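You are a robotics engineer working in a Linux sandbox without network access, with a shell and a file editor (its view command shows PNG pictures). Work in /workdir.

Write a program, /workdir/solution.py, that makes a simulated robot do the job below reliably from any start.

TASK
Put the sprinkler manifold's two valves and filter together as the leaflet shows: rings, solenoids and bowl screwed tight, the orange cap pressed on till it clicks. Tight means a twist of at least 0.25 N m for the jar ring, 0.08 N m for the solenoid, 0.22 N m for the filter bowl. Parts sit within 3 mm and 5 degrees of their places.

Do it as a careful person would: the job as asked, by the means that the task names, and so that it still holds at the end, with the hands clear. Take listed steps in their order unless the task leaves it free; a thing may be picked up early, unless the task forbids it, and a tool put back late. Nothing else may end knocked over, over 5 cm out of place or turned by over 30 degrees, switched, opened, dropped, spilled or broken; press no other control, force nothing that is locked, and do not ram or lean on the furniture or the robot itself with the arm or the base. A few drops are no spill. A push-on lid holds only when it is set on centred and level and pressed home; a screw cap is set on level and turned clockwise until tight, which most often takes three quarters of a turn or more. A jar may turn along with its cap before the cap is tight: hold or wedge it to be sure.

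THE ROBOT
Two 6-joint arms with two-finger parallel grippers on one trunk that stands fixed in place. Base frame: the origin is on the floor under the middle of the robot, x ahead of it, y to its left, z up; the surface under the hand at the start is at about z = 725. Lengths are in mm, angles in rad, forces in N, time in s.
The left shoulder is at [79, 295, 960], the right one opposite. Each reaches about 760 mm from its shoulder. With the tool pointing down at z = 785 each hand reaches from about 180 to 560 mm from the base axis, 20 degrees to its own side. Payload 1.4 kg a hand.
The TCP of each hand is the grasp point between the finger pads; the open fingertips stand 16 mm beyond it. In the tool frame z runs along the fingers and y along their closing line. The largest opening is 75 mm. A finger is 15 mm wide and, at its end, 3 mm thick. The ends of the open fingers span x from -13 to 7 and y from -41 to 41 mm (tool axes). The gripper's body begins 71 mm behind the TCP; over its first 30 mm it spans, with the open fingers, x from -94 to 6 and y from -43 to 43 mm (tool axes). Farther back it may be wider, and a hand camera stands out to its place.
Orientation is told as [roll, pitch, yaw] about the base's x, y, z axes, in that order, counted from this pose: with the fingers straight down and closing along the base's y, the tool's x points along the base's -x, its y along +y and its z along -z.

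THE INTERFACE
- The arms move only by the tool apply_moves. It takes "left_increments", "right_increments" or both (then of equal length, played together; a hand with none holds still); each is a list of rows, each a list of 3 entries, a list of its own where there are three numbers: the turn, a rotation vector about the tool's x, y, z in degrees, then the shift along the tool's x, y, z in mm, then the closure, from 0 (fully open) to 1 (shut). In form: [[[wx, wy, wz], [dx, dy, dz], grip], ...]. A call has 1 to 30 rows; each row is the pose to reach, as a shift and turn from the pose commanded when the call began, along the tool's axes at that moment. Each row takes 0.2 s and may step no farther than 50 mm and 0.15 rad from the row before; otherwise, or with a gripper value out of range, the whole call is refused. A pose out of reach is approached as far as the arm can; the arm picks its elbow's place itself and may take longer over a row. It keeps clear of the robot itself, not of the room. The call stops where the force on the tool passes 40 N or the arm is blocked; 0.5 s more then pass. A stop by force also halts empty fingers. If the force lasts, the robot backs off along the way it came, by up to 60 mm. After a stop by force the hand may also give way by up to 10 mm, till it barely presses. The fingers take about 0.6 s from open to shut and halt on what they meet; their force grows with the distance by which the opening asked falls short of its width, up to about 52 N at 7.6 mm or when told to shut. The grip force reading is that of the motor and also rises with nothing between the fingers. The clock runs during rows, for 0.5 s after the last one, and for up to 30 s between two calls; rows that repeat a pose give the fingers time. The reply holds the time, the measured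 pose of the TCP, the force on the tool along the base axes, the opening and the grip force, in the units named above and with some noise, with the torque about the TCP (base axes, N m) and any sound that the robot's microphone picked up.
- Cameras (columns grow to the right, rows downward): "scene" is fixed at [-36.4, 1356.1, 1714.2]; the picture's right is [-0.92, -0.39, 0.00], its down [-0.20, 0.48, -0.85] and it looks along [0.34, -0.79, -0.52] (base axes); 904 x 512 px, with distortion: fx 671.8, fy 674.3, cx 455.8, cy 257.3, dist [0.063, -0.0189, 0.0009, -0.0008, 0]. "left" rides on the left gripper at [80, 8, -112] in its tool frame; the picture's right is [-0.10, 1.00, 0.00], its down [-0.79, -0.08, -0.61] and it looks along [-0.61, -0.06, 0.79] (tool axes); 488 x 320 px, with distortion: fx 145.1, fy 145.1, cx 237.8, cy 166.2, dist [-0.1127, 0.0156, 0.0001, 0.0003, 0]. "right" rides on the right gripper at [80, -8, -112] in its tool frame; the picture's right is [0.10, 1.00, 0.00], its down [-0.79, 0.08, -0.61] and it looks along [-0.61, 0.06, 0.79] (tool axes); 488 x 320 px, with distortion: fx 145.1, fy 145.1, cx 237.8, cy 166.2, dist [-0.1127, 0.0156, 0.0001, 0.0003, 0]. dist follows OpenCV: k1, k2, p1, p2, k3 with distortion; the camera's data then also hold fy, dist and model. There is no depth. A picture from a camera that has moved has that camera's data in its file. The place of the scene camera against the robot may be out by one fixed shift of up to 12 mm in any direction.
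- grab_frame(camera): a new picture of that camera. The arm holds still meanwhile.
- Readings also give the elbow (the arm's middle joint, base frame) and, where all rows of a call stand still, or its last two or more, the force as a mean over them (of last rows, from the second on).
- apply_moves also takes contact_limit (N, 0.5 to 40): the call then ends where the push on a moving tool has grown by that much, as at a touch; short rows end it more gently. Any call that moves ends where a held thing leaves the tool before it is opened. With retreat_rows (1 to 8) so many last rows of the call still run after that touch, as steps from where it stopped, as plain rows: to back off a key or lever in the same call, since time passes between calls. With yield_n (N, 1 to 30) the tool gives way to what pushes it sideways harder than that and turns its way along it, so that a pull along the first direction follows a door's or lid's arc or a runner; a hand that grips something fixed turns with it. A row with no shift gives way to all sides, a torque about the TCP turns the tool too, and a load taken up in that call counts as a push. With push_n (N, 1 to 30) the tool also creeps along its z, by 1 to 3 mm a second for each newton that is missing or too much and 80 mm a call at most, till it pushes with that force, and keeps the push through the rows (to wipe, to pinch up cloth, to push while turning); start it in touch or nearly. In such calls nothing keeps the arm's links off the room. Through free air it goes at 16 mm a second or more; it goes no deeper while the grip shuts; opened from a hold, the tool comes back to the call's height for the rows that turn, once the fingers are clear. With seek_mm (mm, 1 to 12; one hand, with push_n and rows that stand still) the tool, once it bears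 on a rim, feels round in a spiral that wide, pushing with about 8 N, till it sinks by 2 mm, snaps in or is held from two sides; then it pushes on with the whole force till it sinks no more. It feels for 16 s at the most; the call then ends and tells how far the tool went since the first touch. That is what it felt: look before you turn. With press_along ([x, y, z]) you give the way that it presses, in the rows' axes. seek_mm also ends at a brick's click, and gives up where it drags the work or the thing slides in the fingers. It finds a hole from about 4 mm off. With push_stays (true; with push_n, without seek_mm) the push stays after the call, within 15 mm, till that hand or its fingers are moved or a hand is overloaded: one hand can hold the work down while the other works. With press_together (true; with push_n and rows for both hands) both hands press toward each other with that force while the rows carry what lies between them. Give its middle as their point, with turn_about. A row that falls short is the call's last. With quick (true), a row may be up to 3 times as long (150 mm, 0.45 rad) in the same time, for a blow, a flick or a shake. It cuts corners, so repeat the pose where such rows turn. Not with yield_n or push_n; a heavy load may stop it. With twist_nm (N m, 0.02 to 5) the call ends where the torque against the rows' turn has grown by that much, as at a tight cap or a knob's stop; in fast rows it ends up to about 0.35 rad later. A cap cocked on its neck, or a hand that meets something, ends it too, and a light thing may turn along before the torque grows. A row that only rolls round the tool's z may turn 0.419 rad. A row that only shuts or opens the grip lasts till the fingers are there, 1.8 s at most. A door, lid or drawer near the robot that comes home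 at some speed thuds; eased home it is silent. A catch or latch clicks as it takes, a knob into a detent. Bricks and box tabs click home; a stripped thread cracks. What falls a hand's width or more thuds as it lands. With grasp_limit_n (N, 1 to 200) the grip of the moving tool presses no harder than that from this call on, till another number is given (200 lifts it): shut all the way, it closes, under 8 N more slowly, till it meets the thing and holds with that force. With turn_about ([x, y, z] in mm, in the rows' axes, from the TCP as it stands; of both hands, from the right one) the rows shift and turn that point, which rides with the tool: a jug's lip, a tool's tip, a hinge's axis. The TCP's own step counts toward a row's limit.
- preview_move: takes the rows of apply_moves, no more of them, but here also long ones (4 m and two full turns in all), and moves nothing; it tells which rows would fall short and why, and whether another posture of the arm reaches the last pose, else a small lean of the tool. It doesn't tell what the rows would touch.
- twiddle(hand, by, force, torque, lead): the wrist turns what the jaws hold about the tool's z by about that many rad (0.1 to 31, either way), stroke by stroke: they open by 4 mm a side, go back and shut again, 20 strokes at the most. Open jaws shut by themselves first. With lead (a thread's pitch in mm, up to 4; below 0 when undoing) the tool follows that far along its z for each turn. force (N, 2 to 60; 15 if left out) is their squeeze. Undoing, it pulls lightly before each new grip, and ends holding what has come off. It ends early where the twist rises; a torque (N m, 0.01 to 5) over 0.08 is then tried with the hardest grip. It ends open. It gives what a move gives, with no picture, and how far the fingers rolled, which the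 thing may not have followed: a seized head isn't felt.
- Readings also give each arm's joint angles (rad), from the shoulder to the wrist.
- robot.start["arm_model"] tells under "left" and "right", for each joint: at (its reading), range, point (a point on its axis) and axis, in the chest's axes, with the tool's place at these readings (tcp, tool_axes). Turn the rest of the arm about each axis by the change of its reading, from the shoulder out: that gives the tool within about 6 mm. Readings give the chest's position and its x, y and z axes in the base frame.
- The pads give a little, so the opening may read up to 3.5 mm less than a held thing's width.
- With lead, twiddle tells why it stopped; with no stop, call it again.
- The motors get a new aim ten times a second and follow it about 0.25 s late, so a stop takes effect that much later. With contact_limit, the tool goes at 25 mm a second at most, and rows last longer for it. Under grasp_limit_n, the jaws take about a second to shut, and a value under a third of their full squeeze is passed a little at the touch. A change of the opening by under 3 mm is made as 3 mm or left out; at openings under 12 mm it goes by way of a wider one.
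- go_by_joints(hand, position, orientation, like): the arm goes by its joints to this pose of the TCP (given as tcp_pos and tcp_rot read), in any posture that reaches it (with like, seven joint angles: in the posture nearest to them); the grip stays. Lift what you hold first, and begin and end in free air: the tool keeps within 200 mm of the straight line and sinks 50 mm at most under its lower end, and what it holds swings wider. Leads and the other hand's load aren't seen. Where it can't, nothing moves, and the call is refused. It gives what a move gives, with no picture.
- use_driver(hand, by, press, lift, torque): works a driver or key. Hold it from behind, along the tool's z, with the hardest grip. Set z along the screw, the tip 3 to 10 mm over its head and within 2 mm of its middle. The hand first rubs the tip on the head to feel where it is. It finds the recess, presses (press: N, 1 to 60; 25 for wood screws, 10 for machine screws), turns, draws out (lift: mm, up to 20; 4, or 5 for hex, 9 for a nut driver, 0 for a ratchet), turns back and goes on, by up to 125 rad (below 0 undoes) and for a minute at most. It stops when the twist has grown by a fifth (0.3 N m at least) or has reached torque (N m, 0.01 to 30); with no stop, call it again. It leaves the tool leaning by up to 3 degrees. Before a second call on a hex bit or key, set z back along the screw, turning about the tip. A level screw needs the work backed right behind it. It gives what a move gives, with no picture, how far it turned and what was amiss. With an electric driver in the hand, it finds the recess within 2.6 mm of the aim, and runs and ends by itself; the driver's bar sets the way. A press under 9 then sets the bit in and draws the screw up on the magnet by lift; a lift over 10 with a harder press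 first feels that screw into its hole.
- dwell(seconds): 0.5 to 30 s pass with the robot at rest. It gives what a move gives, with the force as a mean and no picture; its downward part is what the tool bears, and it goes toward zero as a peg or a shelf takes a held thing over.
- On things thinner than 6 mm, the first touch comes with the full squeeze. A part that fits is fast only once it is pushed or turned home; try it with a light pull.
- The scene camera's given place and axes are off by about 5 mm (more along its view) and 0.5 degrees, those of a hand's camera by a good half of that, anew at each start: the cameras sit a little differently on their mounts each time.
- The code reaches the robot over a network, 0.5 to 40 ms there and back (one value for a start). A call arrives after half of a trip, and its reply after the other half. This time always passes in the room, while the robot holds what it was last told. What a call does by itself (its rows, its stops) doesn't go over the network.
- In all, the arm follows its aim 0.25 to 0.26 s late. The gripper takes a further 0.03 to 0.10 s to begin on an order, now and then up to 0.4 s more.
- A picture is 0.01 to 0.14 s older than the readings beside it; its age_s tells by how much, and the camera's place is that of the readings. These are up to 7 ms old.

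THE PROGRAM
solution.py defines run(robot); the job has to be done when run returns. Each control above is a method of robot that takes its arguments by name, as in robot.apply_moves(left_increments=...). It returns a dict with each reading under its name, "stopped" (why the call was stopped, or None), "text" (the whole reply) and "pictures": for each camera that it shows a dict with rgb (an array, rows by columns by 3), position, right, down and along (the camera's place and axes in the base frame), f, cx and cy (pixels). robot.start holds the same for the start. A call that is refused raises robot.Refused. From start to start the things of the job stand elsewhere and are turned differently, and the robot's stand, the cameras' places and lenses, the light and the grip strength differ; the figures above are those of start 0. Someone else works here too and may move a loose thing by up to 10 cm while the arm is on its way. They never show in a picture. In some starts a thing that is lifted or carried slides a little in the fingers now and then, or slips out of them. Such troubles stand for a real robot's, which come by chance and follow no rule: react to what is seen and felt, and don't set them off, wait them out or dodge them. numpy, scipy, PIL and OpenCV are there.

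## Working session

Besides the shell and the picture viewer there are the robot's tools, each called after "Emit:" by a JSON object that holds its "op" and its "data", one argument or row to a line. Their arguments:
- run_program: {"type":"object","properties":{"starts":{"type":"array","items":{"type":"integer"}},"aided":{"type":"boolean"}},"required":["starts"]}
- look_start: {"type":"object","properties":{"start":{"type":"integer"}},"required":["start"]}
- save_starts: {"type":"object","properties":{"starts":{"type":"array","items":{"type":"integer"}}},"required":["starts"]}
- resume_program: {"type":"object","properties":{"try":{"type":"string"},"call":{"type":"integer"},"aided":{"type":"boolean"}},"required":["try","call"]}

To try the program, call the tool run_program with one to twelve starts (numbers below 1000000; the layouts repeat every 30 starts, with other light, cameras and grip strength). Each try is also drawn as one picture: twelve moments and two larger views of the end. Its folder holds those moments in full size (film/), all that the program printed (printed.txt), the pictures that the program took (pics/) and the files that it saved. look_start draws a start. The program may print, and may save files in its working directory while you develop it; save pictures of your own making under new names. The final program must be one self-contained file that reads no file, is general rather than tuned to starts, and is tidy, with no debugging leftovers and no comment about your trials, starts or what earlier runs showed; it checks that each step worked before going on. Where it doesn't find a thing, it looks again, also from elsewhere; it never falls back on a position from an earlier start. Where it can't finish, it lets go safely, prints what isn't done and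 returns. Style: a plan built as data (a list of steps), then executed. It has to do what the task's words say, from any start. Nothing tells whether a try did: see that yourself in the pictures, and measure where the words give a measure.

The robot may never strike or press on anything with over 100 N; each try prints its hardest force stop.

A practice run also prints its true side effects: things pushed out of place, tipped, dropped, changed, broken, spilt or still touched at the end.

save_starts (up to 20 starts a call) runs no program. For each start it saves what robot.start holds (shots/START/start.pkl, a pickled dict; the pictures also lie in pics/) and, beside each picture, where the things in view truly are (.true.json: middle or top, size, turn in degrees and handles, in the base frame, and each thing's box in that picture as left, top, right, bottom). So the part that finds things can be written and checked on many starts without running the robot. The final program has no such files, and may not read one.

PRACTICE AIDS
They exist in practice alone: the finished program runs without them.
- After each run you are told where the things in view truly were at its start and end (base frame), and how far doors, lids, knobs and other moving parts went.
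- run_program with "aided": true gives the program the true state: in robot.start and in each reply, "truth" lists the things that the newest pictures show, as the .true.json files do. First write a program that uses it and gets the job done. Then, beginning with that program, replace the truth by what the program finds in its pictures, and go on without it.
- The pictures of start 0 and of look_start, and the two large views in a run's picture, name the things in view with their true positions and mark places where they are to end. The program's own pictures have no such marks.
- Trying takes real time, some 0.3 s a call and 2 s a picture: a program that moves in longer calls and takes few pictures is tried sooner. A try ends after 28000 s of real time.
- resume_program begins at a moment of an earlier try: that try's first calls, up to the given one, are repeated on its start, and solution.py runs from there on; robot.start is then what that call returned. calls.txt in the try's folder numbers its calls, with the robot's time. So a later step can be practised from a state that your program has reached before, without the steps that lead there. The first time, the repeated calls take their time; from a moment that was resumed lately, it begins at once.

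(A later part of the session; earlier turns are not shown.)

```bash
cd /workdir; cat src/a_geometry.py src/b_shapes.py src/c_model.py
```

```text
"""Put the sprinkler manifold together: two valves and a filter, in the order of the leaflet.

The board and the manifold are the landmarks: every hand picture is fitted to their model, which
calibrates the soft arms as they work. All parts are bodies of revolution. Each is found in the
pictures, stood up or passed to the other hand by way of the bench where need be, set in its
place, screwed or pressed home, and looked at again.

Lengths are in mm and angles in rad; poses are 4 x 4 matrices in the frame of the bench.
"""
from dataclasses import dataclass, field
from functools import cache
from itertools import islice, product

import cv2
import numpy as np
from scipy.ndimage import minimum_filter1d
from scipy.spatial.transform import Rotation


class Trouble(Exception):
    """A step has gone wrong; it may be tried again."""


# ---------------------------------------------------------------- geometry

X, Y, Z = EYE = np.eye(3)
DEG = np.pi / 180


def norm(v):
    return np.linalg.norm(v, axis=-1)


def unit(v):
    return v / (norm(v)[..., None] + 1e-12)


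def grid(*axes):
    """All combinations of the values, one array for each axis."""
    return [a.ravel() for a in np.meshgrid(*axes, indexing="ij")]


def turn(axis, angle):
    """Rotation matrices about one unit axis."""
    k, angle = np.cross(EYE, axis), np.asarray(angle)[..., None, None]
    return EYE + np.sin(angle) * k + (1 - np.cos(angle)) * (k @ k)


def rotvec(rotation):
    return Rotation.from_matrix(rotation).as_rotvec()


def frame(rotation=EYE, place=(0, 0, 0)):
    pose = np.zeros(np.broadcast_shapes(np.shape(rotation)[:-2], np.shape(place)[:-1]) + (4, 4))
    pose[..., :3, :3], pose[..., :3, 3], pose[..., 3, 3] = rotation, place, 1
    return pose


def shift(x=0, y=0, z=0):
    return frame(EYE, np.stack(np.broadcast_arrays(x, y, z), -1))


def moved(pose, offset):
    return frame(pose[..., :3, :3], pose[..., :3, 3] + offset)


def inverse(pose):
    back = np.swapaxes(pose[..., :3, :3], -1, -2)
    return frame(back, -(back @ pose[..., :3, 3:])[..., 0])


def carry(pose, points):
    """Points given in a frame, in the frame's parent; many poses take a list of points each."""
    place = pose[:3, 3] if pose.ndim == 2 else pose[..., None, :3, 3]
    return np.asarray(points, float) @ np.swapaxes(pose[..., :3, :3], -1, -2) + place


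def twist(x, centre=np.zeros(3)):
    """The motion that turns by x[:3] about the centre and shifts by x[3:]."""
    rotation = Rotation.from_rotvec(x[..., :3]).as_matrix()
    return frame(rotation, centre - rotation @ centre + x[..., 3:])


def untwist(motion, centre):
    return np.r_[rotvec(motion[:3, :3]), carry(motion, centre) - centre]


def along(axis, place=(0, 0, 0)):
    """Frames whose z is the axis."""
    heading = np.arctan2(axis[..., 1], axis[..., 0])
    return frame(turn(Z, heading) @ turn(Y, np.arccos(np.clip(axis[..., 2], -1, 1))), place)


def angle_between(a, b):
    return np.arccos(np.clip((a * b).sum(-1), -1, 1))


def spread(turns, shifts, axes=EYE):
    """The covariance of a twist, from its deviations about and along some axes."""
    sigma = np.r_[np.broadcast_to(turns, 3), np.broadcast_to(shifts, 3)]
    root = np.kron(np.eye(2), axes) * sigma
    return root @ root.T


def between(a, b, count):
    """Evenly spaced poses after a, up to b."""
    share = np.arange(1, count + 1)[:, None] / count
    return twist(share * untwist(b @ inverse(a), a[:3, 3]), a[:3, 3]) @ a
# ---------------------------------------------------------------- shapes

class Lathe:
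    """A body of revolution about z. Its profile runs anticlockwise through (r, z) or
    (r, z, colour); a colour holds from that corner on."""

    def __init__(self, profile, around=40, lengthwise=5):
        self.corners = np.array([p[:2] for p in profile], float)
        colours = []
        for corner in profile[:-1]:
            colours.append(corner[2] if len(corner) > 2 else colours[-1])
        self.colours = np.array(colours, float)
        self.around, self.lengthwise = around, lengthwise
        self.sides = np.diff(self.corners, axis=0)
        self.normals = unit(self.sides[:, ::-1] * [1, -1])
        r, z = self.corners.T
        self.middle = Z * (z.min() + z.max()) / 2
        self.radius = np.hypot(r, z - self.middle[2]).max()
        self.drums, levels = [], np.unique(z)
        walls = np.maximum(r[:-1], r[1:])
        for low, high in zip(levels, levels[1:]):
            rising, falling = (z[:-1] <= low) & (z[1:] >= high), (z[:-1] >= high) & (z[1:] <= low)
            drum = [walls[rising].max(), walls[falling].max(initial=-99), low, high]
            if self.drums and self.drums[-1][:2] == drum[:2]:
                drum[2] = self.drums.pop()[2]
            self.drums.append(drum)

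    def distance(self, points, wider_than=0):
        """How far points are from the body, taken as a stack of drums; negative inside."""
        r, z = np.hypot(points[..., 0], points[..., 1]), points[..., 2]
        least = np.full(r.shape, np.inf)
        for outer, inner, low, high in self.drums:
            if outer > wider_than:
                a, b = np.maximum(r - outer, inner - r), np.maximum(low - z, z - high)
                outside = np.hypot(np.maximum(a, 0), np.maximum(b, 0))
                least = np.minimum(least, outside + np.minimum(np.maximum(a, b), 0))
        return least

    def cast(self, eye, rays):
        """Distance, colour and normal where rays meet the surface."""
        nr, nz = self.normals.T
        r0, z0 = self.corners[:-1].T
        k = nr * r0 + nz * (z0 - eye[2])
        a = np.outer(rays[:, 0] ** 2 + rays[:, 1] ** 2, nr ** 2) - np.outer(rays[:, 2] ** 2, nz ** 2)
        b = np.outer(rays[:, :2] @ eye[:2], nr ** 2) + np.outer(rays[:, 2], nz * k)
        root = np.sqrt(np.maximum(b * b - a * (nr ** 2 * (eye[:2] @ eye[:2]) - k * k), 0))
        t = np.stack([-b - root, -b + root], 1) / np.where(abs(a) < 1e-12, 1e-12, a)[:, None]
        x, y, z = (eye[i] + t * rays[:, i, None, None] for i in range(3))
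        dr, dz = np.sqrt(x * x + y * y) - r0, z - z0
        share = (dr * self.sides[:, 0] + dz * self.sides[:, 1]) / norm(self.sides) ** 2
        on_side = (t > 0) & (share >= 0) & (share <= 1) & (abs(dr * nr + dz * nz) < .01)
        t = np.where(on_side, t, np.inf).reshape(len(rays), -1)
        side, t = t.argmin(1) % len(nr), t.min(1)
        outward = unit(eye[:2] + rays[:, :2] * np.minimum(t, 1e4)[:, None])
        return t, self.colours[side], np.c_[outward * nr[side, None], nz[side]]

    def outline(self, eye):
        """Points, directions and lengths of the rims and of the flanks as seen from the eye."""
        rims = self.corners[self.corners[:, 0] > 0]
        r, z = np.repeat(rims, self.around, 0).T
        a = np.tile(np.arange(self.around) * 2 * np.pi / self.around, len(rims))
        pieces = [(np.c_[r * np.cos(a), r * np.sin(a), z], np.c_[-np.sin(a), np.cos(a), 0 * a],
                   r * 2 * np.pi / self.around)]
        n = self.lengthwise
        for corner, side, normal in zip(self.corners, self.sides, self.normals):
            if normal[0] > .05:
                reach = corner[0] + normal[1] / normal[0] * (corner[1] - eye[2])
                half = np.arccos(np.clip(reach / (norm(eye[:2]) + 1e-9), -1, 1))
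                for a in np.arctan2(eye[1], eye[0]) + np.array([half, -half]):
                    plane = np.array([[np.cos(a), np.sin(a), 0], Z])
                    pieces.append(((corner + (np.arange(n)[:, None] + .5) / n * side) @ plane,
                                   np.tile(unit(side) @ plane, (n, 1)), np.full(n, norm(side) / n)))
        return [np.concatenate(p) for p in zip(*pieces)]


class Box:
    """A block between two values of x, y and z; a slope (normal, offset) may cut a piece off."""

    def __init__(self, x, y, z, colour=(np.nan,) * 3, counts=(8, 8, 1), slopes=()):
        low, high = np.sort([x, y, z]).T.astype(float)
        self.middle, self.half, self.radius = (low + high) / 2, (high - low) / 2, norm(high - low) / 2
        self.colour, self.counts = np.array(colour, float), counts
        self.normals = np.vstack([EYE, -EYE] + [s[0] for s in slopes])
        self.offsets = np.r_[high, -low, [s[1] for s in slopes]]

    def distance(self, points):
        beyond = abs(points - self.middle) - self.half
        return norm(np.maximum(beyond, 0)) + np.minimum(beyond.max(-1), 0)

    def cast(self, eye, rays):
        rate = rays @ self.normals.T
        t = (self.offsets - self.normals @ eye) / np.where(abs(rate) < 1e-12, 1e-12, rate)
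        entries = np.where(rate < 0, t, -np.inf)
        enter, leave = entries.max(1), np.where(rate >= 0, t, np.inf).min(1)
        return (np.where((enter < leave) & (enter > 0), enter, np.inf),
                np.broadcast_to(self.colour, rays.shape), self.normals[entries.argmax(1)])

    def outline(self, eye):
        pieces = []
        for i, n in enumerate(self.counts):
            spans = [(-1, 1)] * 3
            spans[i] = (2 * np.arange(n) + 1) / n - 1
            pieces.append((self.middle + np.stack(grid(*spans), 1) * self.half,
                           np.tile(EYE[i], (4 * n, 1)), np.full(4 * n, 2 * self.half[i] / n)))
        return [np.concatenate(p) for p in zip(*pieces)]


def placed(pose, bodies):
    """A body is a pair of shape and pose."""
    return [(shape, pose @ own) for shape, own in bodies]


def cast(bodies, eye, rays):
    """Distance, shaded colour and number of the first body that each ray meets."""
    depth, colour = np.full(len(rays), np.inf), np.full(rays.shape, np.nan)
    owner = np.full(len(rays), -1)
    for i, (shape, pose) in enumerate(bodies):
        middle = carry(pose, shape.middle) - eye
        ahead = rays @ middle
        near = np.flatnonzero((middle @ middle - ahead ** 2 < shape.radius ** 2)
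                              & (ahead - shape.radius < depth) & (ahead + shape.radius > 0))
        if len(near):
            t, paint, normal = shape.cast((eye - pose[:3, 3]) @ pose[:3, :3], rays[near] @ pose[:3, :3])
            hit = t < depth[near]
            near = near[hit]
            depth[near], owner[near] = t[hit], i
            colour[near] = paint[hit] * (.78 + .22 * normal[hit] @ pose[2, :3])[:, None]
    return depth, colour, owner


def gaps(bodies, points, radii, far=30):
    """The room between each ball and the bodies, told up to far."""
    flat = points.reshape(-1, 3)
    radii = np.broadcast_to(radii, points.shape[:-1]).ravel()
    room = np.full(len(flat), float(far))
    low, high = flat.min(0) - radii.max() - far, flat.max(0) + radii.max() + far
    squares = (flat * flat).sum(1)
    for shape, pose in bodies:
        middle = carry(pose, shape.middle)
        if norm(middle - np.clip(middle, low, high)) < shape.radius:
            near = np.flatnonzero(squares - 2 * flat @ middle + middle @ middle
                                  < (shape.radius + radii + far) ** 2)
            local = (flat[near] - pose[:3, 3]) @ pose[:3, :3]
            room[near] = np.minimum(room[near], shape.distance(local) - radii[near])
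    return room.reshape(points.shape[:-1])
# ---------------------------------------------------------------- the bench and the parts

WOOD, CLOTH, PLATE, CLEAT = (185, 150, 100), (105, 125, 102), (62, 66, 76), (160, 112, 68)
HOUSING, PIPE, LABEL, PEG = (42, 46, 42), (205, 203, 198), (175, 170, 160), (150, 112, 70)
RED, WHITE, GREY, GREEN = (165, 52, 42), (200, 200, 195), (105, 108, 112), (42, 100, 55)
BLACK, YELLOW, MESH, ORANGE = (36, 36, 36), (200, 165, 25), (128, 122, 104), (205, 95, 25)
BLUE, STEEL, HOLE, RUST = (40, 75, 145), (165, 165, 162), (14, 14, 14), (110, 45, 5)
SHADE, MIRROR = (50, 52, 55), (np.nan,) * 3

# The board's frame has its origin in the middle of its top; the manifold's frame is the same
# when it stands midway between its cleats.
BOARD_TOP, BOARD_HALF, BOARD_THICK = 737, (140, 325), 12
PORTS = {"middle valve": (40, 0), "right valve": (40, -86), "filter": (40, 86)}
PEGS = [(-92, 128, 4.7, 6.2), (-92, 80, 4.7, 6.2), (-92, -87.8, 4.1, 13.5),
        (-92, -149.8, 4.1, 13.5), (-8, -286.2, 9.1, 9)]
GASKET_STAND = (-8, -212, 8)


def board_bodies():
    (x, y), here = BOARD_HALF, frame()
    bodies = [(Box((-x, x), (-y, y), (-BOARD_THICK, 0), WOOD, (40, 90, 1)), here),
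              (Box((-23.8, -13), (-30, 30), (0, 5.8), CLEAT, (4, 14, 2)), here)]
    bodies += [(Box((15.3, 75.3), (123 * s, 133.8 * s), (0, 5.8), CLEAT, (14, 4, 2)), here)
               for s in (1, -1)]
    bodies += [(Lathe([(r, 0, PEG), (r, h), (0, h)], 12, 2), shift(x, y)) for x, y, r, h in PEGS]
    socket = Lathe([(8.3, 0, PEG), (8.3, 8.3), (4.1, 8.3, (50, 35, 20)), (4.1, 0), (0, 0)], 16, 2)
    stand = Lathe([(22.5, 0, PEG), (22.5, 8), (19.8, 8), (19.8, 12, CLEAT), (0, 12)], 24, 1)
    return bodies + [(socket, shift(-92, 22)), (socket, shift(-92, -26)),
                     (stand, shift(*GASKET_STAND[:2]))]


VALVE = Lathe([(24.8, 5, HOUSING), (24.8, 50), (21.4, 50), (21.4, 43), (15.4, 43, HOLE), (15.4, 30),
               (8.8, 30), (8.8, 34.8, (130, 130, 128)), (4.6, 34.8, HOLE), (0, 34.8)])
FILTER_HEAD = Lathe([(20.1, 5, HOUSING), (20.1, 33), (24.4, 33), (24.4, 37), (20.1, 37), (20.1, 50),
                     (13.1, 50, HOLE), (13.1, 20), (0, 20)])
MOUTHS = {name: (FILTER_HEAD if name == "filter" else VALVE, shift(*place)) for name, place in PORTS.items()}


def manifold_bodies():
    outlet = Lathe([(0, 0, HOUSING), (14, 0), (14, 11), (12.5, 11), (12.5, 75)], 24)
    pipe = [(0, -109, PIPE), (16, -109)]
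    for start in (-64.4, 21.6):
        pipe += [(16, start), (12.6, start), (12.6, start + 42.8), (16, start + 42.8)]
    pipe = Lathe(pipe + [(16, 107.7), (0, 107.7)], 20, 8)
    bodies = [(Box((-12, 102), (-122, 122), (0, 5), PLATE, (25, 50, 1)), frame()),
              (pipe, frame(turn(X, -90 * DEG), (86.3, 0, 21)))]
    for name, (x, y) in PORTS.items():
        bodies += [MOUTHS[name],
                   (outlet, frame(turn(Y, 90 * DEG), (-9.7, y, 21))),
                   (Box((-6.6, 2.2), (y - 35.2, y - 16.6), (5, 5.2), LABEL, (4, 6, 1)), frame())]
    return bodies


BOARD, MANIFOLD = board_bodies(), manifold_bodies()
TABLE = [(Box((-330, 330), (-600, 600), (-60, -BOARD_THICK), CLOTH), frame())]
# Room that is left to the leaflet behind the board and to the tray and the cloths beside it.
SURROUNDINGS = [(Box((0, 30), (-185, 260), (0, 320)), frame(turn(Y, 15 * DEG), (148, 0, -12))),
                (Box((-200, 200), (345, 650), (-12, 35)), frame()),
                (Box((-200, 300), (-650, -385), (-12, 20)), frame()),
                (Box((-136, 108), (-590, -372), (-12, 50)), frame())]


@dataclass(eq=False)
class Kind:
    """A kind of part. Its frame has the origin at its foot and z along its axis."""
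    name: str
    count: int
    shape: Lathe
    bands: tuple                # where it may be held: (radius, from z, to z)
    squeeze: float              # N
    reversible: bool = False    # both ends are alike
    soft: bool = False

    @property
    def length(self):
        return 2 * self.shape.middle[2]

    @property
    def radius(self):
        return self.shape.corners[:, 0].max()


DIAPHRAGM = Kind("diaphragm", 2, Lathe([
    (0, 0, WHITE), (9, 0), (9, 8, RED), (20.9, 8), (20.9, 11), (9.6, 11, WHITE), (9.6, 19.3),
    (4.55, 19.3), (4.55, 26), (0, 26)]), ((9.6, 11, 19.3),), 15)
SPRING = Kind("spring", 2, Lathe([
    (5.3, 0, STEEL), (6.8, 0), (6.8, 18), (5.3, 18), (5.3, 0)], 24), ((6.8, 0, 18),), 12, True)
BONNET = Kind("bonnet", 2, Lathe([
    (0, 20, SHADE), (13, 20), (13, 0, GREY), (20.9, 0), (20.9, 6), (16.3, 6), (16.3, 28.3),
    (12.4, 28.3), (12.4, 46), (8.2, 46, SHADE), (8.2, 37, HOLE), (0, 37)]),
    ((16.3, 6, 28.3), (12.4, 28.3, 46)), 30)
RING = Kind("jar ring", 2, Lathe([
    (25.3, 0, GREEN), (29.4, 0), (29.4, 17.5), (16.9, 17.5), (16.9, 15, (20, 45, 25)), (25.3, 15),
    (25.3, 0)]), ((29.4, 0, 17.5),), 28)
PLUNGER = Kind("plunger", 2, Lathe([
    (0, 0, STEEL), (3, 0), (4, 1, MIRROR), (4, 29, STEEL), (3, 30), (0, 30)], 16),
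    ((4, 1, 29),), 45, True)
SOLENOID = Kind("solenoid", 2, Lathe([
    (0, 6, HOLE), (4.4, 6), (4.4, 0, BLACK), (7.4, 0), (7.4, 8.5), (12.55, 8.5),
    (12.55, 20.4, YELLOW), (12.55, 37, BLACK), (12.55, 46), (0, 46)], 32), ((12.55, 8.5, 46),), 25)
GASKET = Kind("gasket", 1, Lathe([
    (20.5, 0, BLUE), (25.1, 0), (25.1, 3.8), (20.5, 3.8), (20.5, 0)]), (), 15, True, True)
SCREEN = Kind("filter screen", 1, Lathe([
    (9.9, 0, YELLOW), (12.65, 0), (12.65, 7), (12.3, 7, MESH), (12.3, 63, YELLOW), (12.65, 63),
    (12.65, 70), (9.9, 70, SHADE), (9.9, 0)], 32, 8), ((12.65, 0, 70),), 30, True)
BOWL = Kind("filter bowl", 1, Lathe([
    (0, 70, HOLE), (16, 70), (16, 15), (21, 15), (21, 0, BLACK), (24.1, 0), (24.1, 17.8), (18.9, 17.8),
    (18.9, 78), (15, 80), (7.5, 80), (7.5, 91), (0, 91)], 40, 8), ((18.9, 17.8, 78),), 40)
CAP = Kind("orange cap", 1, Lathe([
    (0, 12, RUST), (7.8, 12), (7.8, 0, ORANGE), (11.8, 0), (11.8, 15), (0, 15)], 32),
    ((11.8, 0, 15),), 35)
KINDS = [DIAPHRAGM, SPRING, BONNET, RING, PLUNGER, SOLENOID, GASKET, SCREEN, BOWL, CAP]


@dataclass(eq=False)
class Part:
    kind: Kind
    pose: np.ndarray
    port: str = None            # where it is fitted
    views: list = field(default_factory=list)   # pictures of it where it lies now

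    @property
    def body(self):
        return self.kind.shape, self.pose

    @property
    def middle(self):
        return carry(self.pose, self.kind.shape.middle)

    @property
    def axis(self):
        return self.pose[:3, 2]
```

```bash
cd /workdir; cat src/d_vision.py src/e_arm.py
```

```text
# ---------------------------------------------------------------- pictures and edges

class View:
    """A picture with its lens and the pose of its camera."""

    def __init__(self, picture):
        self.image = picture["rgb"].astype(np.float32)
        self.size = np.array(self.image.shape[1::-1])
        self.focal = np.array([picture["f"], picture.get("fy", picture["f"])])
        self.centre = np.array([picture["cx"], picture["cy"]])
        self.distortion = np.array(picture.get("dist", np.zeros(5)), float)
        u, _, v = np.linalg.svd(np.array([picture[k] for k in ("right", "down", "along")]).T)
        self.pose = frame(u @ v, picture["position"])
        self.hands = []         # the bodies of the robot that may be in the way
        self.colours = None     # see colour_evidence

    @property
    def eye(self):
        return self.pose[:3, 3]

    def project(self, points):
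        local = (points - self.eye) @ self.pose[:3, :3]
        x = local[..., :2] / np.maximum(local[..., 2:], 1e-3)
        in_range = (abs(x) < .75 * self.size / self.focal).all(-1, keepdims=True)
        k1, k2, p1, p2, k3 = self.distortion
        rr = (x * x).sum(-1, keepdims=True)
        x = x * (1 + rr * (k1 + rr * (k2 + rr * k3)) + 2 * (x @ [[p2], [p1]])) + rr * [p2, p1]
        return np.where(in_range, x * self.focal + self.centre, -999.)

    def rays(self, pixels):
        x = ((pixels - self.centre) / self.focal).reshape(-1, 1, 2)
        x = cv2.undistortPointsIter(x, EYE, self.distortion, None, None, (1, 20, 0))[:, 0]
        return unit(np.c_[x, np.ones(len(x))]) @ self.pose[:3, :3].T

    def shows(self, pixels, border=2):
        return ((pixels > border) & (pixels < self.size - 1 - border)).all(-1)

    def sample(self, pixels, image=None):
        image = self.image if image is None else image
        count = pixels.size // 2
        rows = np.resize(pixels.astype(np.float32), (-(-count // 1024), 1024, 2))
        values = cv2.remap(image, rows, None, cv2.INTER_LINEAR, borderMode=cv2.BORDER_REPLICATE)
        return values.reshape((-1,) + image.shape[2:])[:count].reshape(pixels.shape[:-1] + image.shape[2:])

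    def pixels(self, step):
        return np.stack(grid(*(np.arange(step // 2, n, step, dtype=float) for n in self.size)), 1)

    def balance(self, bodies):
        """Take out the colour cast: the board, the first of the bodies, is to look like wood."""
        pixels = self.pixels(8)
        colours = self.sample(pixels)[cast(bodies + self.hands, self.eye, self.rays(pixels))[2] == 0]
        colours = colours[colours[:, 0] > 1.2 * colours[:, 2]]
        if len(colours) > 20:
            self.image = self.image * (WOOD / np.median(colours, 0)).astype(np.float32)


class Edges:
    """Points of a model's outline, each with the places across it where the picture has an edge."""
    STEP = .5

    def __init__(self, view, points, directions, lengths, reach, colours):
        """colours are those expected on the two sides, NaN where they aren't known."""
        self.view, self.points = view, points
        self.pixels, tangents, scale = self.project(view, points, directions)
        self.normals = tangents[:, ::-1] * [1, -1]
        self.weights = np.minimum(lengths * scale, 6) / 3
        half = int(reach / self.STEP)
        steps = np.arange(-half - 4, half + 5)[:, None] * self.STEP
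        line = self.pixels[:, None] + steps * self.normals[:, None]
        aside = (np.clip(self.weights, .3, 1.5)[:, None] * tangents)[:, None]
        seen = (view.sample(line) + view.sample(line + aside) + view.sample(line - aside)) / 3
        change, expected = seen[:, 6:-2] - seen[:, 2:-6], colours[1] - colours[0]
        known = ~np.isnan(expected[:, :1])
        size = norm(change)
        agreeing = np.where(known, (change * unit(np.nan_to_num(expected))[:, None]).sum(2), size)
        strength = np.maximum(agreeing, 0) ** 2 / (size + 1e-6)
        ratio = np.log((np.stack([seen[:, :-8], seen[:, 8:]]) + 12) / (colours[:, :, None] + 12))
        light = ratio.mean(-1, keepdims=True)
        unlike = np.nan_to_num((light[..., 0] / .55) ** 2 + (norm(ratio - light) / .25) ** 2).sum(0)
        a, b, c = strength[:, :-2], strength[:, 1:-1], strength[:, 2:]
        faint = 6 + .15 * np.where(known, norm(expected)[:, None], 40)
        quality = np.where((b >= a) & (b > c), b * b / (b * b + faint ** 2) / (1 + unlike[:, 1:-1] / 2), 0)
        best = np.argsort(-quality, axis=1)[:, :4]
        fine = np.clip((a - c) / 2 / np.minimum(a - 2 * b + c, -1e-6), -.5, .5)
        self.offsets = (best + 1 - half + np.take_along_axis(fine, best, 1)) * self.STEP
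        self.quality = np.take_along_axis(quality, best, 1)

    @staticmethod
    def project(view, points, directions):
        pixels = view.project(points)
        step = (view.project(points + .1 * directions) - pixels) * 10
        return pixels, unit(step), norm(step)

    def slopes(self, centre):
        """How far each point moves across its edge as the model twists about the centre."""
        push = np.stack([((self.view.project(self.points + .1 * axis) - self.pixels) * self.normals).sum(1)
                         for axis in EYE], 1) * 10
        return np.c_[np.cross(self.points - centre, push), push]


def find_edges(view, bodies, others, reach, above=-np.inf):
    """Look for the visible outline of the bodies, up to reach pixels from where it should be."""
    pieces = []
    for i, (shape, pose) in enumerate(bodies):
        points, directions, lengths = shape.outline(carry(inverse(pose), view.eye))
        pieces.append((carry(pose, points), directions @ pose[:3, :3].T, lengths, np.full(len(points), i)))
    points, directions, lengths, owners = (np.concatenate(p) for p in zip(*pieces))
    pixels, tangents, scale = Edges.project(view, points, directions)
    everything, distance = bodies + others + view.hands, norm(points - view.eye)
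    keep = np.flatnonzero(view.shows(pixels, 4) & (lengths * scale > .25) & (points[:, 2] > above))
    keep = keep[cast(everything, view.eye, unit(points[keep] - view.eye))[0] > distance[keep] - 1.5]
    if len(keep) < 3:
        return None
    across = .8 * tangents[keep, ::-1] * [1, -1]
    depth, colours, seen = cast(everything, view.eye, view.rays(np.r_[pixels[keep] - across, pixels[keep] + across]))
    depth, colours, seen = depth.reshape(2, -1), colours.reshape(2, -1, 3), seen.reshape(2, -1)
    hidden = ((seen >= len(bodies)) & (depth < distance[keep] - 3)).any(0)
    useful = (seen == owners[keep]).any(0) & ~hidden & ~(norm(colours[1] - colours[0]) < 12)
    if useful.sum() < 3:
        return None
    keep = keep[useful]
    edges = Edges(view, points[keep], directions[keep], lengths[keep], reach, colours[:, useful])
    edges.owners = owners[keep]
    return edges


def fit_edges(edge_sets, slopes, prior, covariance, reach):
    """The motion that best lays the outlines on their edges, the pictures' information about it
    and the share of the outline that found an edge."""
    offsets, quality, weights = (np.concatenate([getattr(e, name) for e in edge_sets])
                                 for name in ("offsets", "quality", "weights"))
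    stiffness, x = np.linalg.inv(covariance), np.zeros(len(prior))
    for width in np.repeat(np.geomspace(reach / 2, .7, 5), 3):
        miss = offsets - (slopes @ x)[:, None]
        belief = quality * np.exp(-.5 * (miss / width) ** 2)
        belief *= weights[:, None] * np.sqrt(quality) / (belief.sum(1, keepdims=True) + .08)
        information = slopes.T @ (slopes * belief.sum(1)[:, None]) / width ** 2
        pull = slopes.T @ (belief * miss).sum(1) / width ** 2 + stiffness @ (prior - x)
        x = x + np.linalg.solve(information + stiffness, pull)
    return x, information, belief.sum() / weights.sum()


def fit_bodies(views, bodies, others, centre, covariance, reaches=(5, 3), **options):
    """The motion about the centre that lays the bodies on their edges in the views."""
    motion, information, share = frame(), np.zeros((6, 6)), 0.
    for reach in reaches:
        found = [find_edges(view, placed(motion, bodies), others, reach, **options) for view in views]
        found = [edges for edges in found if edges]
        if not found:
            break
        middle = carry(motion, centre)
        x, information, share = fit_edges(found, np.vstack([e.slopes(middle) for e in found]),
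                                          untwist(inverse(motion), middle), covariance, reach)
        motion = twist(x, middle) @ motion
    return motion, information, share
# ---------------------------------------------------------------- the arms

SIDES = {"left": 1, "right": -1}
FINGERS_DOWN = np.diag([-1., 1, -1])
# Each joint: where it sits on the link before, its axis and its angle at a reading of zero.
LINKS = [((0, 0, 0), Z, 0), ((20, 0, 0), Y, 0), ((0, 0, 264), Y, -np.pi / 2),
         ((245, 0, 60), Y, -np.pi / 2), ((0, 0, -74), X, 0), ((0, 0, 0), Z, 0)]
FLANGE = frame(FINGERS_DOWN, (-44, 0, -166.3))
MASSES = [(1, (0, 0, 132), 1.4), (2, (120, 0, 50), 1.), (3, (20, 0, -50), .45),
          (4, (0, 0, -30), .4), (5, (-5, 0, -80), .7)]
LOWEST = np.array([-2.5, -1.535, .55, -1.535, -1.535, -2.059])
HIGHEST = np.array([2.5, 2.059, 3.054, 1.535, 1.535, 2.059])
STIFFNESS = np.array([500, 350, 500, 25, 12, 30])      # N m/rad
FULL_OPENING = 75
# A finger along the tool's z: (z, its edge toward -x, its thickness). Its other edge is at x = 6.5.
FINGER = np.array([(-58, -75, 22.6), (-48, -65, 22.6), (-32, -48.5, 15.1), (-12, -30, 6.5),
                   (2, -16.5, 3.9), (16, -6, 2)])
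# The fingers' and the motor's outline as the hand's camera sees it: (x, y from the pad, z).
FINGER_OUTLINE = [[(-52.7, 2.5, -36.2), (-34.1, 1.2, -16.2), (-17.8, -.1, .8), (-5.3, -.4, 12.8)],
                  [(7, 1.8, 13.3), (6.9, 3.9, 1.8), (6.7, 6.5, -12.2), (6.5, 15.1, -32.2),
                   (6.5, 22.6, -50.2), (7.9, 22.6, -62.2)]]
MOTOR_OUTLINE = [(-43.4, 28.9, -97.2), (-39.9, 27.9, -132.2)]
FINGER_SHAPES = [Box((-75, 7), (0, 24 * s), (-60, 15), BLACK, slopes=[((-.72, 0, .69), 15.5), ((0, .95 * s, .3), 7)])
                 for s in (1, -1)]
PALM = [(Box((-94, 8), (-48, 48), (-90, -58), BLACK), frame()),
        (Lathe([(0, -270, BLACK), (31, -270), (31, -84), (0, -84)]), shift(-44)),
        (Box((0, 106), (-24, 24), (-160, -118), BLACK), frame())]


def link_frames(angles, shoulder):
    """The frames of the six links and of the tool."""
    frames = [shoulder]
    for i, (place, axis, zero) in enumerate(LINKS):
        frames.append(frames[-1] @ frame(turn(axis, angles[..., i] + zero), place))
    return frames[1:] + [frames[-1] @ FLANGE]


def joint_angles(tool, shoulder):
    """The angles that put the tool at a pose; NaN out of reach."""
    wrist = inverse(shoulder) @ tool @ inverse(FLANGE)
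    x, y, z = np.moveaxis(wrist[..., :3, 3], -1, 0)
    swing = np.arctan2(y, x)
    rest = turn(Z, -swing) @ wrist[..., :3, :3]
    pitch = np.arctan2(rest[..., 0, 2], rest[..., 2, 2])
    out, up = np.hypot(x, y) - 20 + 74 * np.sin(pitch), z + 74 * np.cos(pitch)
    upper, lower = 264, np.hypot(245, 60)
    cosine = (out ** 2 + up ** 2 - upper ** 2 - lower ** 2) / (2 * upper * lower)
    bend = np.where(abs(cosine) < 1, np.arccos(np.clip(cosine, -1, 1)), np.nan)
    lift = np.arctan2(out, up) - np.arctan2(lower * np.sin(bend), upper + lower * cosine)
    elbow = bend + np.arctan2(60, 245)
    return np.stack([swing, lift, elbow, (pitch - lift - elbow + 2 * np.pi) % (2 * np.pi) - np.pi,
                     np.arcsin(np.clip(-rest[..., 1, 2], -1, 1)),
                     np.arctan2(rest[..., 1, 0], rest[..., 1, 1])], -1)


def gravity_torques(angles):
    frames = link_frames(np.nan_to_num(angles), frame())
    torques = np.zeros(np.shape(angles))
    for link, place, mass in MASSES:
        centre = (frames[link] @ np.r_[place, 1])[..., :3]
        for j in range(1, link + 1):
            lever, axis = centre - frames[j][..., :3, 3], frames[j][..., :3, :3] @ LINKS[j][1]
            torques[..., j] += 9.81e-3 * mass * (lever[..., 0] * axis[..., 1] - lever[..., 1] * axis[..., 0])
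    return torques


def slack(angles):
    """The least distance of the joints from their limits; -1 out of reach."""
    return np.nan_to_num(np.minimum(angles - LOWEST, HIGHEST - angles).min(-1), nan=-1)


def tool_pose(place, heading=0., tilt=0.):
    """The fingers point down, then are tilted up toward the heading."""
    return frame(turn(Z, heading) @ turn(Y, -np.asarray(tilt)) @ FINGERS_DOWN, place)


def finger_balls(opening):
    """Balls (x, y, z, radius) that stand for the two fingers."""
    balls = []
    for z in (14.8, 10, 4, -3, -11, -20, -30, -41, -52):
        edge, thick = (np.interp(z, FINGER[:, 0], FINGER[:, i]) for i in (1, 2))
        radius = min(thick / 2, 4)
        count = int((6.5 - edge) / (radius + 5)) + 2
        for x, y in product(np.linspace(edge + radius, 6.5 - radius, count), {radius, thick - radius}):
            balls += [(x, s * (opening / 2 + y), z, radius) for s in (1, -1)]
    return np.array(balls)


def hand_balls(opening):
    """Balls for the fingers, the palm, the motor, the camera and its bracket."""
    palm = np.stack(grid(np.linspace(-86, -2, 7), np.linspace(-40, 40, 6), (-76, -95), [9]), 1)
    motor = np.stack(grid([-44], [0], (-115, -140, -166), [36]), 1)
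    camera = np.stack(grid((76, 88, 100), (-18, -6, 6, 18), (-110, -122, -134), [6]), 1)
    bracket = np.stack(grid((0, 20, 40, 60), [0], [-135], [17]), 1)
    return np.vstack([finger_balls(opening), palm, motor, camera, bracket])


class Calibration:
    """Where a hand's camera truly is, given the joints' readings: a Kalman filter over the errors
    of the shoulder's place, of the joints' zeros, their sag and their play, and of the camera's seat."""
    BASE, ZERO, SAG, PLAY, SEAT = (slice(i, i + 6) for i in range(0, 30, 6))

    def __init__(self, shoulder, mount):
        self.shoulder, self.mount = shoulder, mount
        self.sigma = np.r_[[.8 * DEG] * 3, 18, 18, 5, [1.7 * DEG] * 6, np.array([.01, .3, .3, .6, .6, .6]) * DEG,
                           np.array([.07, .08, .1, .2, .2, .15]) * DEG, [.4 * DEG] * 3, 2, 2, 3.5]
        self.state, self.covariance = np.zeros(30), np.diag(self.sigma ** 2)

    def ends(self, state):
        return self.shoulder @ twist(state[..., self.BASE]), twist(state[..., self.SEAT]) @ self.mount

    def bent(self, angles, state):
        angles = angles + state[..., self.ZERO] + state[..., self.PLAY]
        return angles + state[..., self.SAG] * gravity_torques(angles)

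    def camera(self, angles, state=None):
        state = self.state if state is None else state
        shoulder, seat = self.ends(state)
        return link_frames(self.bent(angles, state), shoulder)[-1] @ seat

    def angles(self, camera):
        """The readings at which the camera is at a pose."""
        shoulder, seat = self.ends(self.state)
        true = joint_angles(camera @ inverse(seat), shoulder)
        return true - self.state[self.ZERO] - self.state[self.PLAY] - self.state[self.SAG] * gravity_torques(true)

    def travel(self, change):
        """What was known of the joints' play fades as they move."""
        kept = np.ones(30)
        kept[self.PLAY] = np.exp(-abs(change) / .05 - norm(change) / .5)
        self.state *= kept
        self.covariance = self.covariance * np.outer(kept, kept) + np.diag((1 - kept ** 2) * self.sigma ** 2)

    def loosen(self, play):
        """The board may have slid on the table."""
        self.covariance[self.BASE, self.BASE] += spread((0, 0, play / 600), (play, play, 0))

    def slopes(self, angles):
        """How the camera twists about its own place with each error."""
        here, steps = self.camera(angles), self.sigma * 1e-3
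        there = self.camera(angles, self.state + np.diag(steps))
        return np.c_[rotvec(there[:, :3, :3] @ here[:3, :3].T), there[:, :3, 3] - here[:3, 3]].T / steps

    def doubt(self, angles):
        slopes = self.slopes(angles)
        return slopes @ self.covariance @ slopes.T

    def learn(self, angles, camera, noise):
        before = self.state
        for _ in range(3):
            here, slopes = self.camera(angles), self.slopes(angles)
            gain = self.covariance @ slopes.T @ np.linalg.inv(slopes @ self.covariance @ slopes.T + noise)
            miss = untwist(camera @ inverse(here), here[:3, 3]) + slopes @ (self.state - before)
            self.state = before + gain @ miss
        covariance = self.covariance - gain @ slopes @ self.covariance
        self.covariance = (covariance + covariance.T) / 2


class Arm:
    """One arm, moved in true poses of its tool."""

    def __init__(self, robot, hand):
        self.robot, self.hand, self.side = robot, hand, SIDES[hand]
        self.shoulder = shift(*np.add(robot.start["chest position"], (60, 300 * self.side, 0)))
        self.reply = robot.start
        self.command = self.reading
        self.readings = joint_angles(self.reading, self.shoulder)
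        self.mount = inverse(self.reading) @ View(robot.start["pictures"][hand]).pose
        self.calibration = Calibration(self.shoulder, self.mount)
        self.closure, self.adrift = 0., True
        self.part = None
        self.hold = self.taken = None   # the held part's pose in the tool's frame, as seen and as gripped

    def __getitem__(self, name):
        return self.reply[f"{self.hand}_{name}"]

    @property
    def reading(self):
        return frame(Rotation.from_euler("xyz", self["tcp_rot"]).as_matrix() @ FINGERS_DOWN, self["tcp_pos"])

    @property
    def pose(self):
        return self.tool_at(self.readings)

    @property
    def aim(self):
        return self.tool_at(joint_angles(self.command, self.shoulder))

    def tool_at(self, angles):
        return self.calibration.camera(angles) @ inverse(self.mount)

    def angles_for(self, tool):
        return self.calibration.angles(tool @ self.mount)

    def bodies(self, tool):
        half = self["opening"] / 2
        return placed(tool, PALM + [(shape, shift(y=s * half)) for shape, s in zip(FINGER_SHAPES, (1, -1))])

    def link_balls(self, angles):
        """Centres of balls of about 40 mm radius along the arm, from the elbow to the wrist."""
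        frames = link_frames(angles, self.shoulder)
        return np.concatenate([carry(frames[2], [(x, 0, 55) for x in range(0, 250, 49)]),
                               carry(frames[3], [(20, 0, -40), (40, 0, -74)])], -2)

    def take_in(self, reply):
        self.reply = reply
        angles = joint_angles(self.reading, self.shoulder)
        self.calibration.travel(angles - self.readings)
        self.readings = angles

    def go_by_joints(self, command):
        """The only move that sets the commanded pose outright."""
        orientation = Rotation.from_matrix(command[:3, :3] @ FINGERS_DOWN).as_euler("xyz")
        self.take_in(self.robot.go_by_joints(hand=self.hand, position=command[:3, 3].tolist(),
                                             orientation=orientation.tolist()))
        self.command, self.adrift = command, False

    def play(self, commands, **options):
        """Run through poses as the robot reads them; tell whether the arm got to the end."""
        for first in range(0, len(commands), 30):
            steps = inverse(self.command) @ commands[first:first + 30]
            rows = [[(rotvec(s[:3, :3]) / DEG).tolist(), s[:3, 3].tolist(), self.closure] for s in steps]
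            self.take_in(self.robot.apply_moves(**{self.hand + "_increments": rows}, **options))
            self.command = commands[first + len(steps) - 1]
            if self.reply["stopped"]:
                note("stopped", self.hand, self.reply["stopped"])  #dbg
                self.command = self.reading
                return False
        return True

    def follow(self, path, pace=30, **options):
        """Run along a list of joint readings, at most pace mm a row, starting and ending gently."""
        pace = np.repeat(np.broadcast_to(pace, len(path)), 12)
        path = np.vstack([joint_angles(self.command, self.shoulder), path])
        if slack(path[1:]).min() < -.03 or np.isnan(path).any():
            raise Trouble("a move is out of reach")
        share = np.linspace(0, len(path) - 1, len(pace) + 1)
        path = np.stack([np.interp(share, np.arange(len(path)), a) for a in path.T], 1)
        poses = link_frames(path, self.shoulder)[-1]
        turns = norm(rotvec(poses[1:, :3, :3] @ np.swapaxes(poses[:-1, :3, :3], 1, 2)))
        rows = np.r_[0, np.cumsum(np.maximum(norm(np.diff(poses[:, :3, 3], axis=0)) / pace, turns / .11) + 1e-6)]
        speeds = np.ones(int(rows[-1]) + 2)
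        speeds[[0, -1]] = .5
        marks = np.cumsum(speeds) / speeds.sum() * rows[-1]
        angles = np.stack([np.interp(marks, rows, a) for a in path.T], 1)
        return self.play(link_frames(angles, self.shoulder)[-1], **options)

    def through(self, tools, **options):
        """Run through true poses, one a row unless they are far apart."""
        angles = self.angles_for(np.asarray(tools))
        if slack(angles).min() < -.03:
            raise Trouble("a move is out of reach")
        commands = [self.command]
        for command in link_frames(angles, self.shoulder)[-1]:
            step = untwist(command @ inverse(commands[-1]), commands[-1][:3, 3])
            commands.extend(between(commands[-1], command, int(max(norm(step[:3]) / .145, norm(step[3:]) / 40)) + 1))
        return self.play(np.array(commands[1:]), **options)

    def straight(self, tool, pace=10, **options):
        start = self.aim
        count = int(norm(tool[:3, 3] - start[:3, 3]) / 10) + 2
        return self.follow(self.angles_for(between(start, tool, count)), pace, **options)

    def give(self, angles, point, force):
        """How far the soft joints give when the hand pushes on a point with a force."""
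        frames = link_frames(angles, self.shoulder)
        torques = [f[:3, :3] @ link[1] @ np.cross(point - f[:3, 3], force) for f, link in zip(frames, LINKS)]
        return np.array(torques) / 1000 / STIFFNESS

    def set_opening(self, opening):
        self.closure = float(np.clip(1 - opening / FULL_OPENING, 0, 1))
        self.play(np.array([self.command]))

    def squeeze(self, force, down_to=0):
        self.closure = 1 - down_to / FULL_OPENING
        self.play(np.array([self.command] * 2), grasp_limit_n=force)

    def find_fingers(self, views):
        """Measure the camera's place on the hand by the outline of the open fingers."""
        lines = [np.add(line, (0, FULL_OPENING / 2, 0)) for line in FINGER_OUTLINE] + [np.array(MOTOR_OUTLINE)]
        share = np.linspace(.12, .88, 7)[:, None]
        sides = [(a * [1, s, 1], b * [1, s, 1])[::s] for line in lines for a, b in zip(line, line[1:]) for s in (1, -1)]
        points = np.vstack([a + share * (b - a) for a, b in sides])
        directions = np.repeat([unit(b - a) for a, b in sides], len(share), 0)
        colours = np.repeat([[(28, 28, 28)], [(110, 110, 100)]], len(points), 1).astype(float)
        motion = frame()
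        for reach in (8, 5, 3):
            found = [Edges(v, carry(v.pose @ inverse(self.mount) @ motion, points),
                           directions @ (v.pose @ inverse(self.mount))[:3, :3].T,
                           np.full(len(points), 3.), reach, colours) for v in views]
            slopes = np.vstack([e.slopes(e.view.eye) @ np.kron(np.eye(2), e.view.pose[:3, :3]) for e in found])
            in_camera = inverse(self.mount) @ motion @ self.mount
            x, _, share_found = fit_edges(found, slopes, untwist(inverse(in_camera), np.zeros(3)),
                                          spread(.3 * DEG, 2.5) * len(views) ** -1, reach)
            motion = self.mount @ twist(x) @ in_camera @ inverse(self.mount)
        note("fingers", self.hand, untwist(motion, np.zeros(3)) * ([57] * 3 + [1] * 3), share_found)  #dbg
        self.mount = inverse(motion) @ self.mount
```

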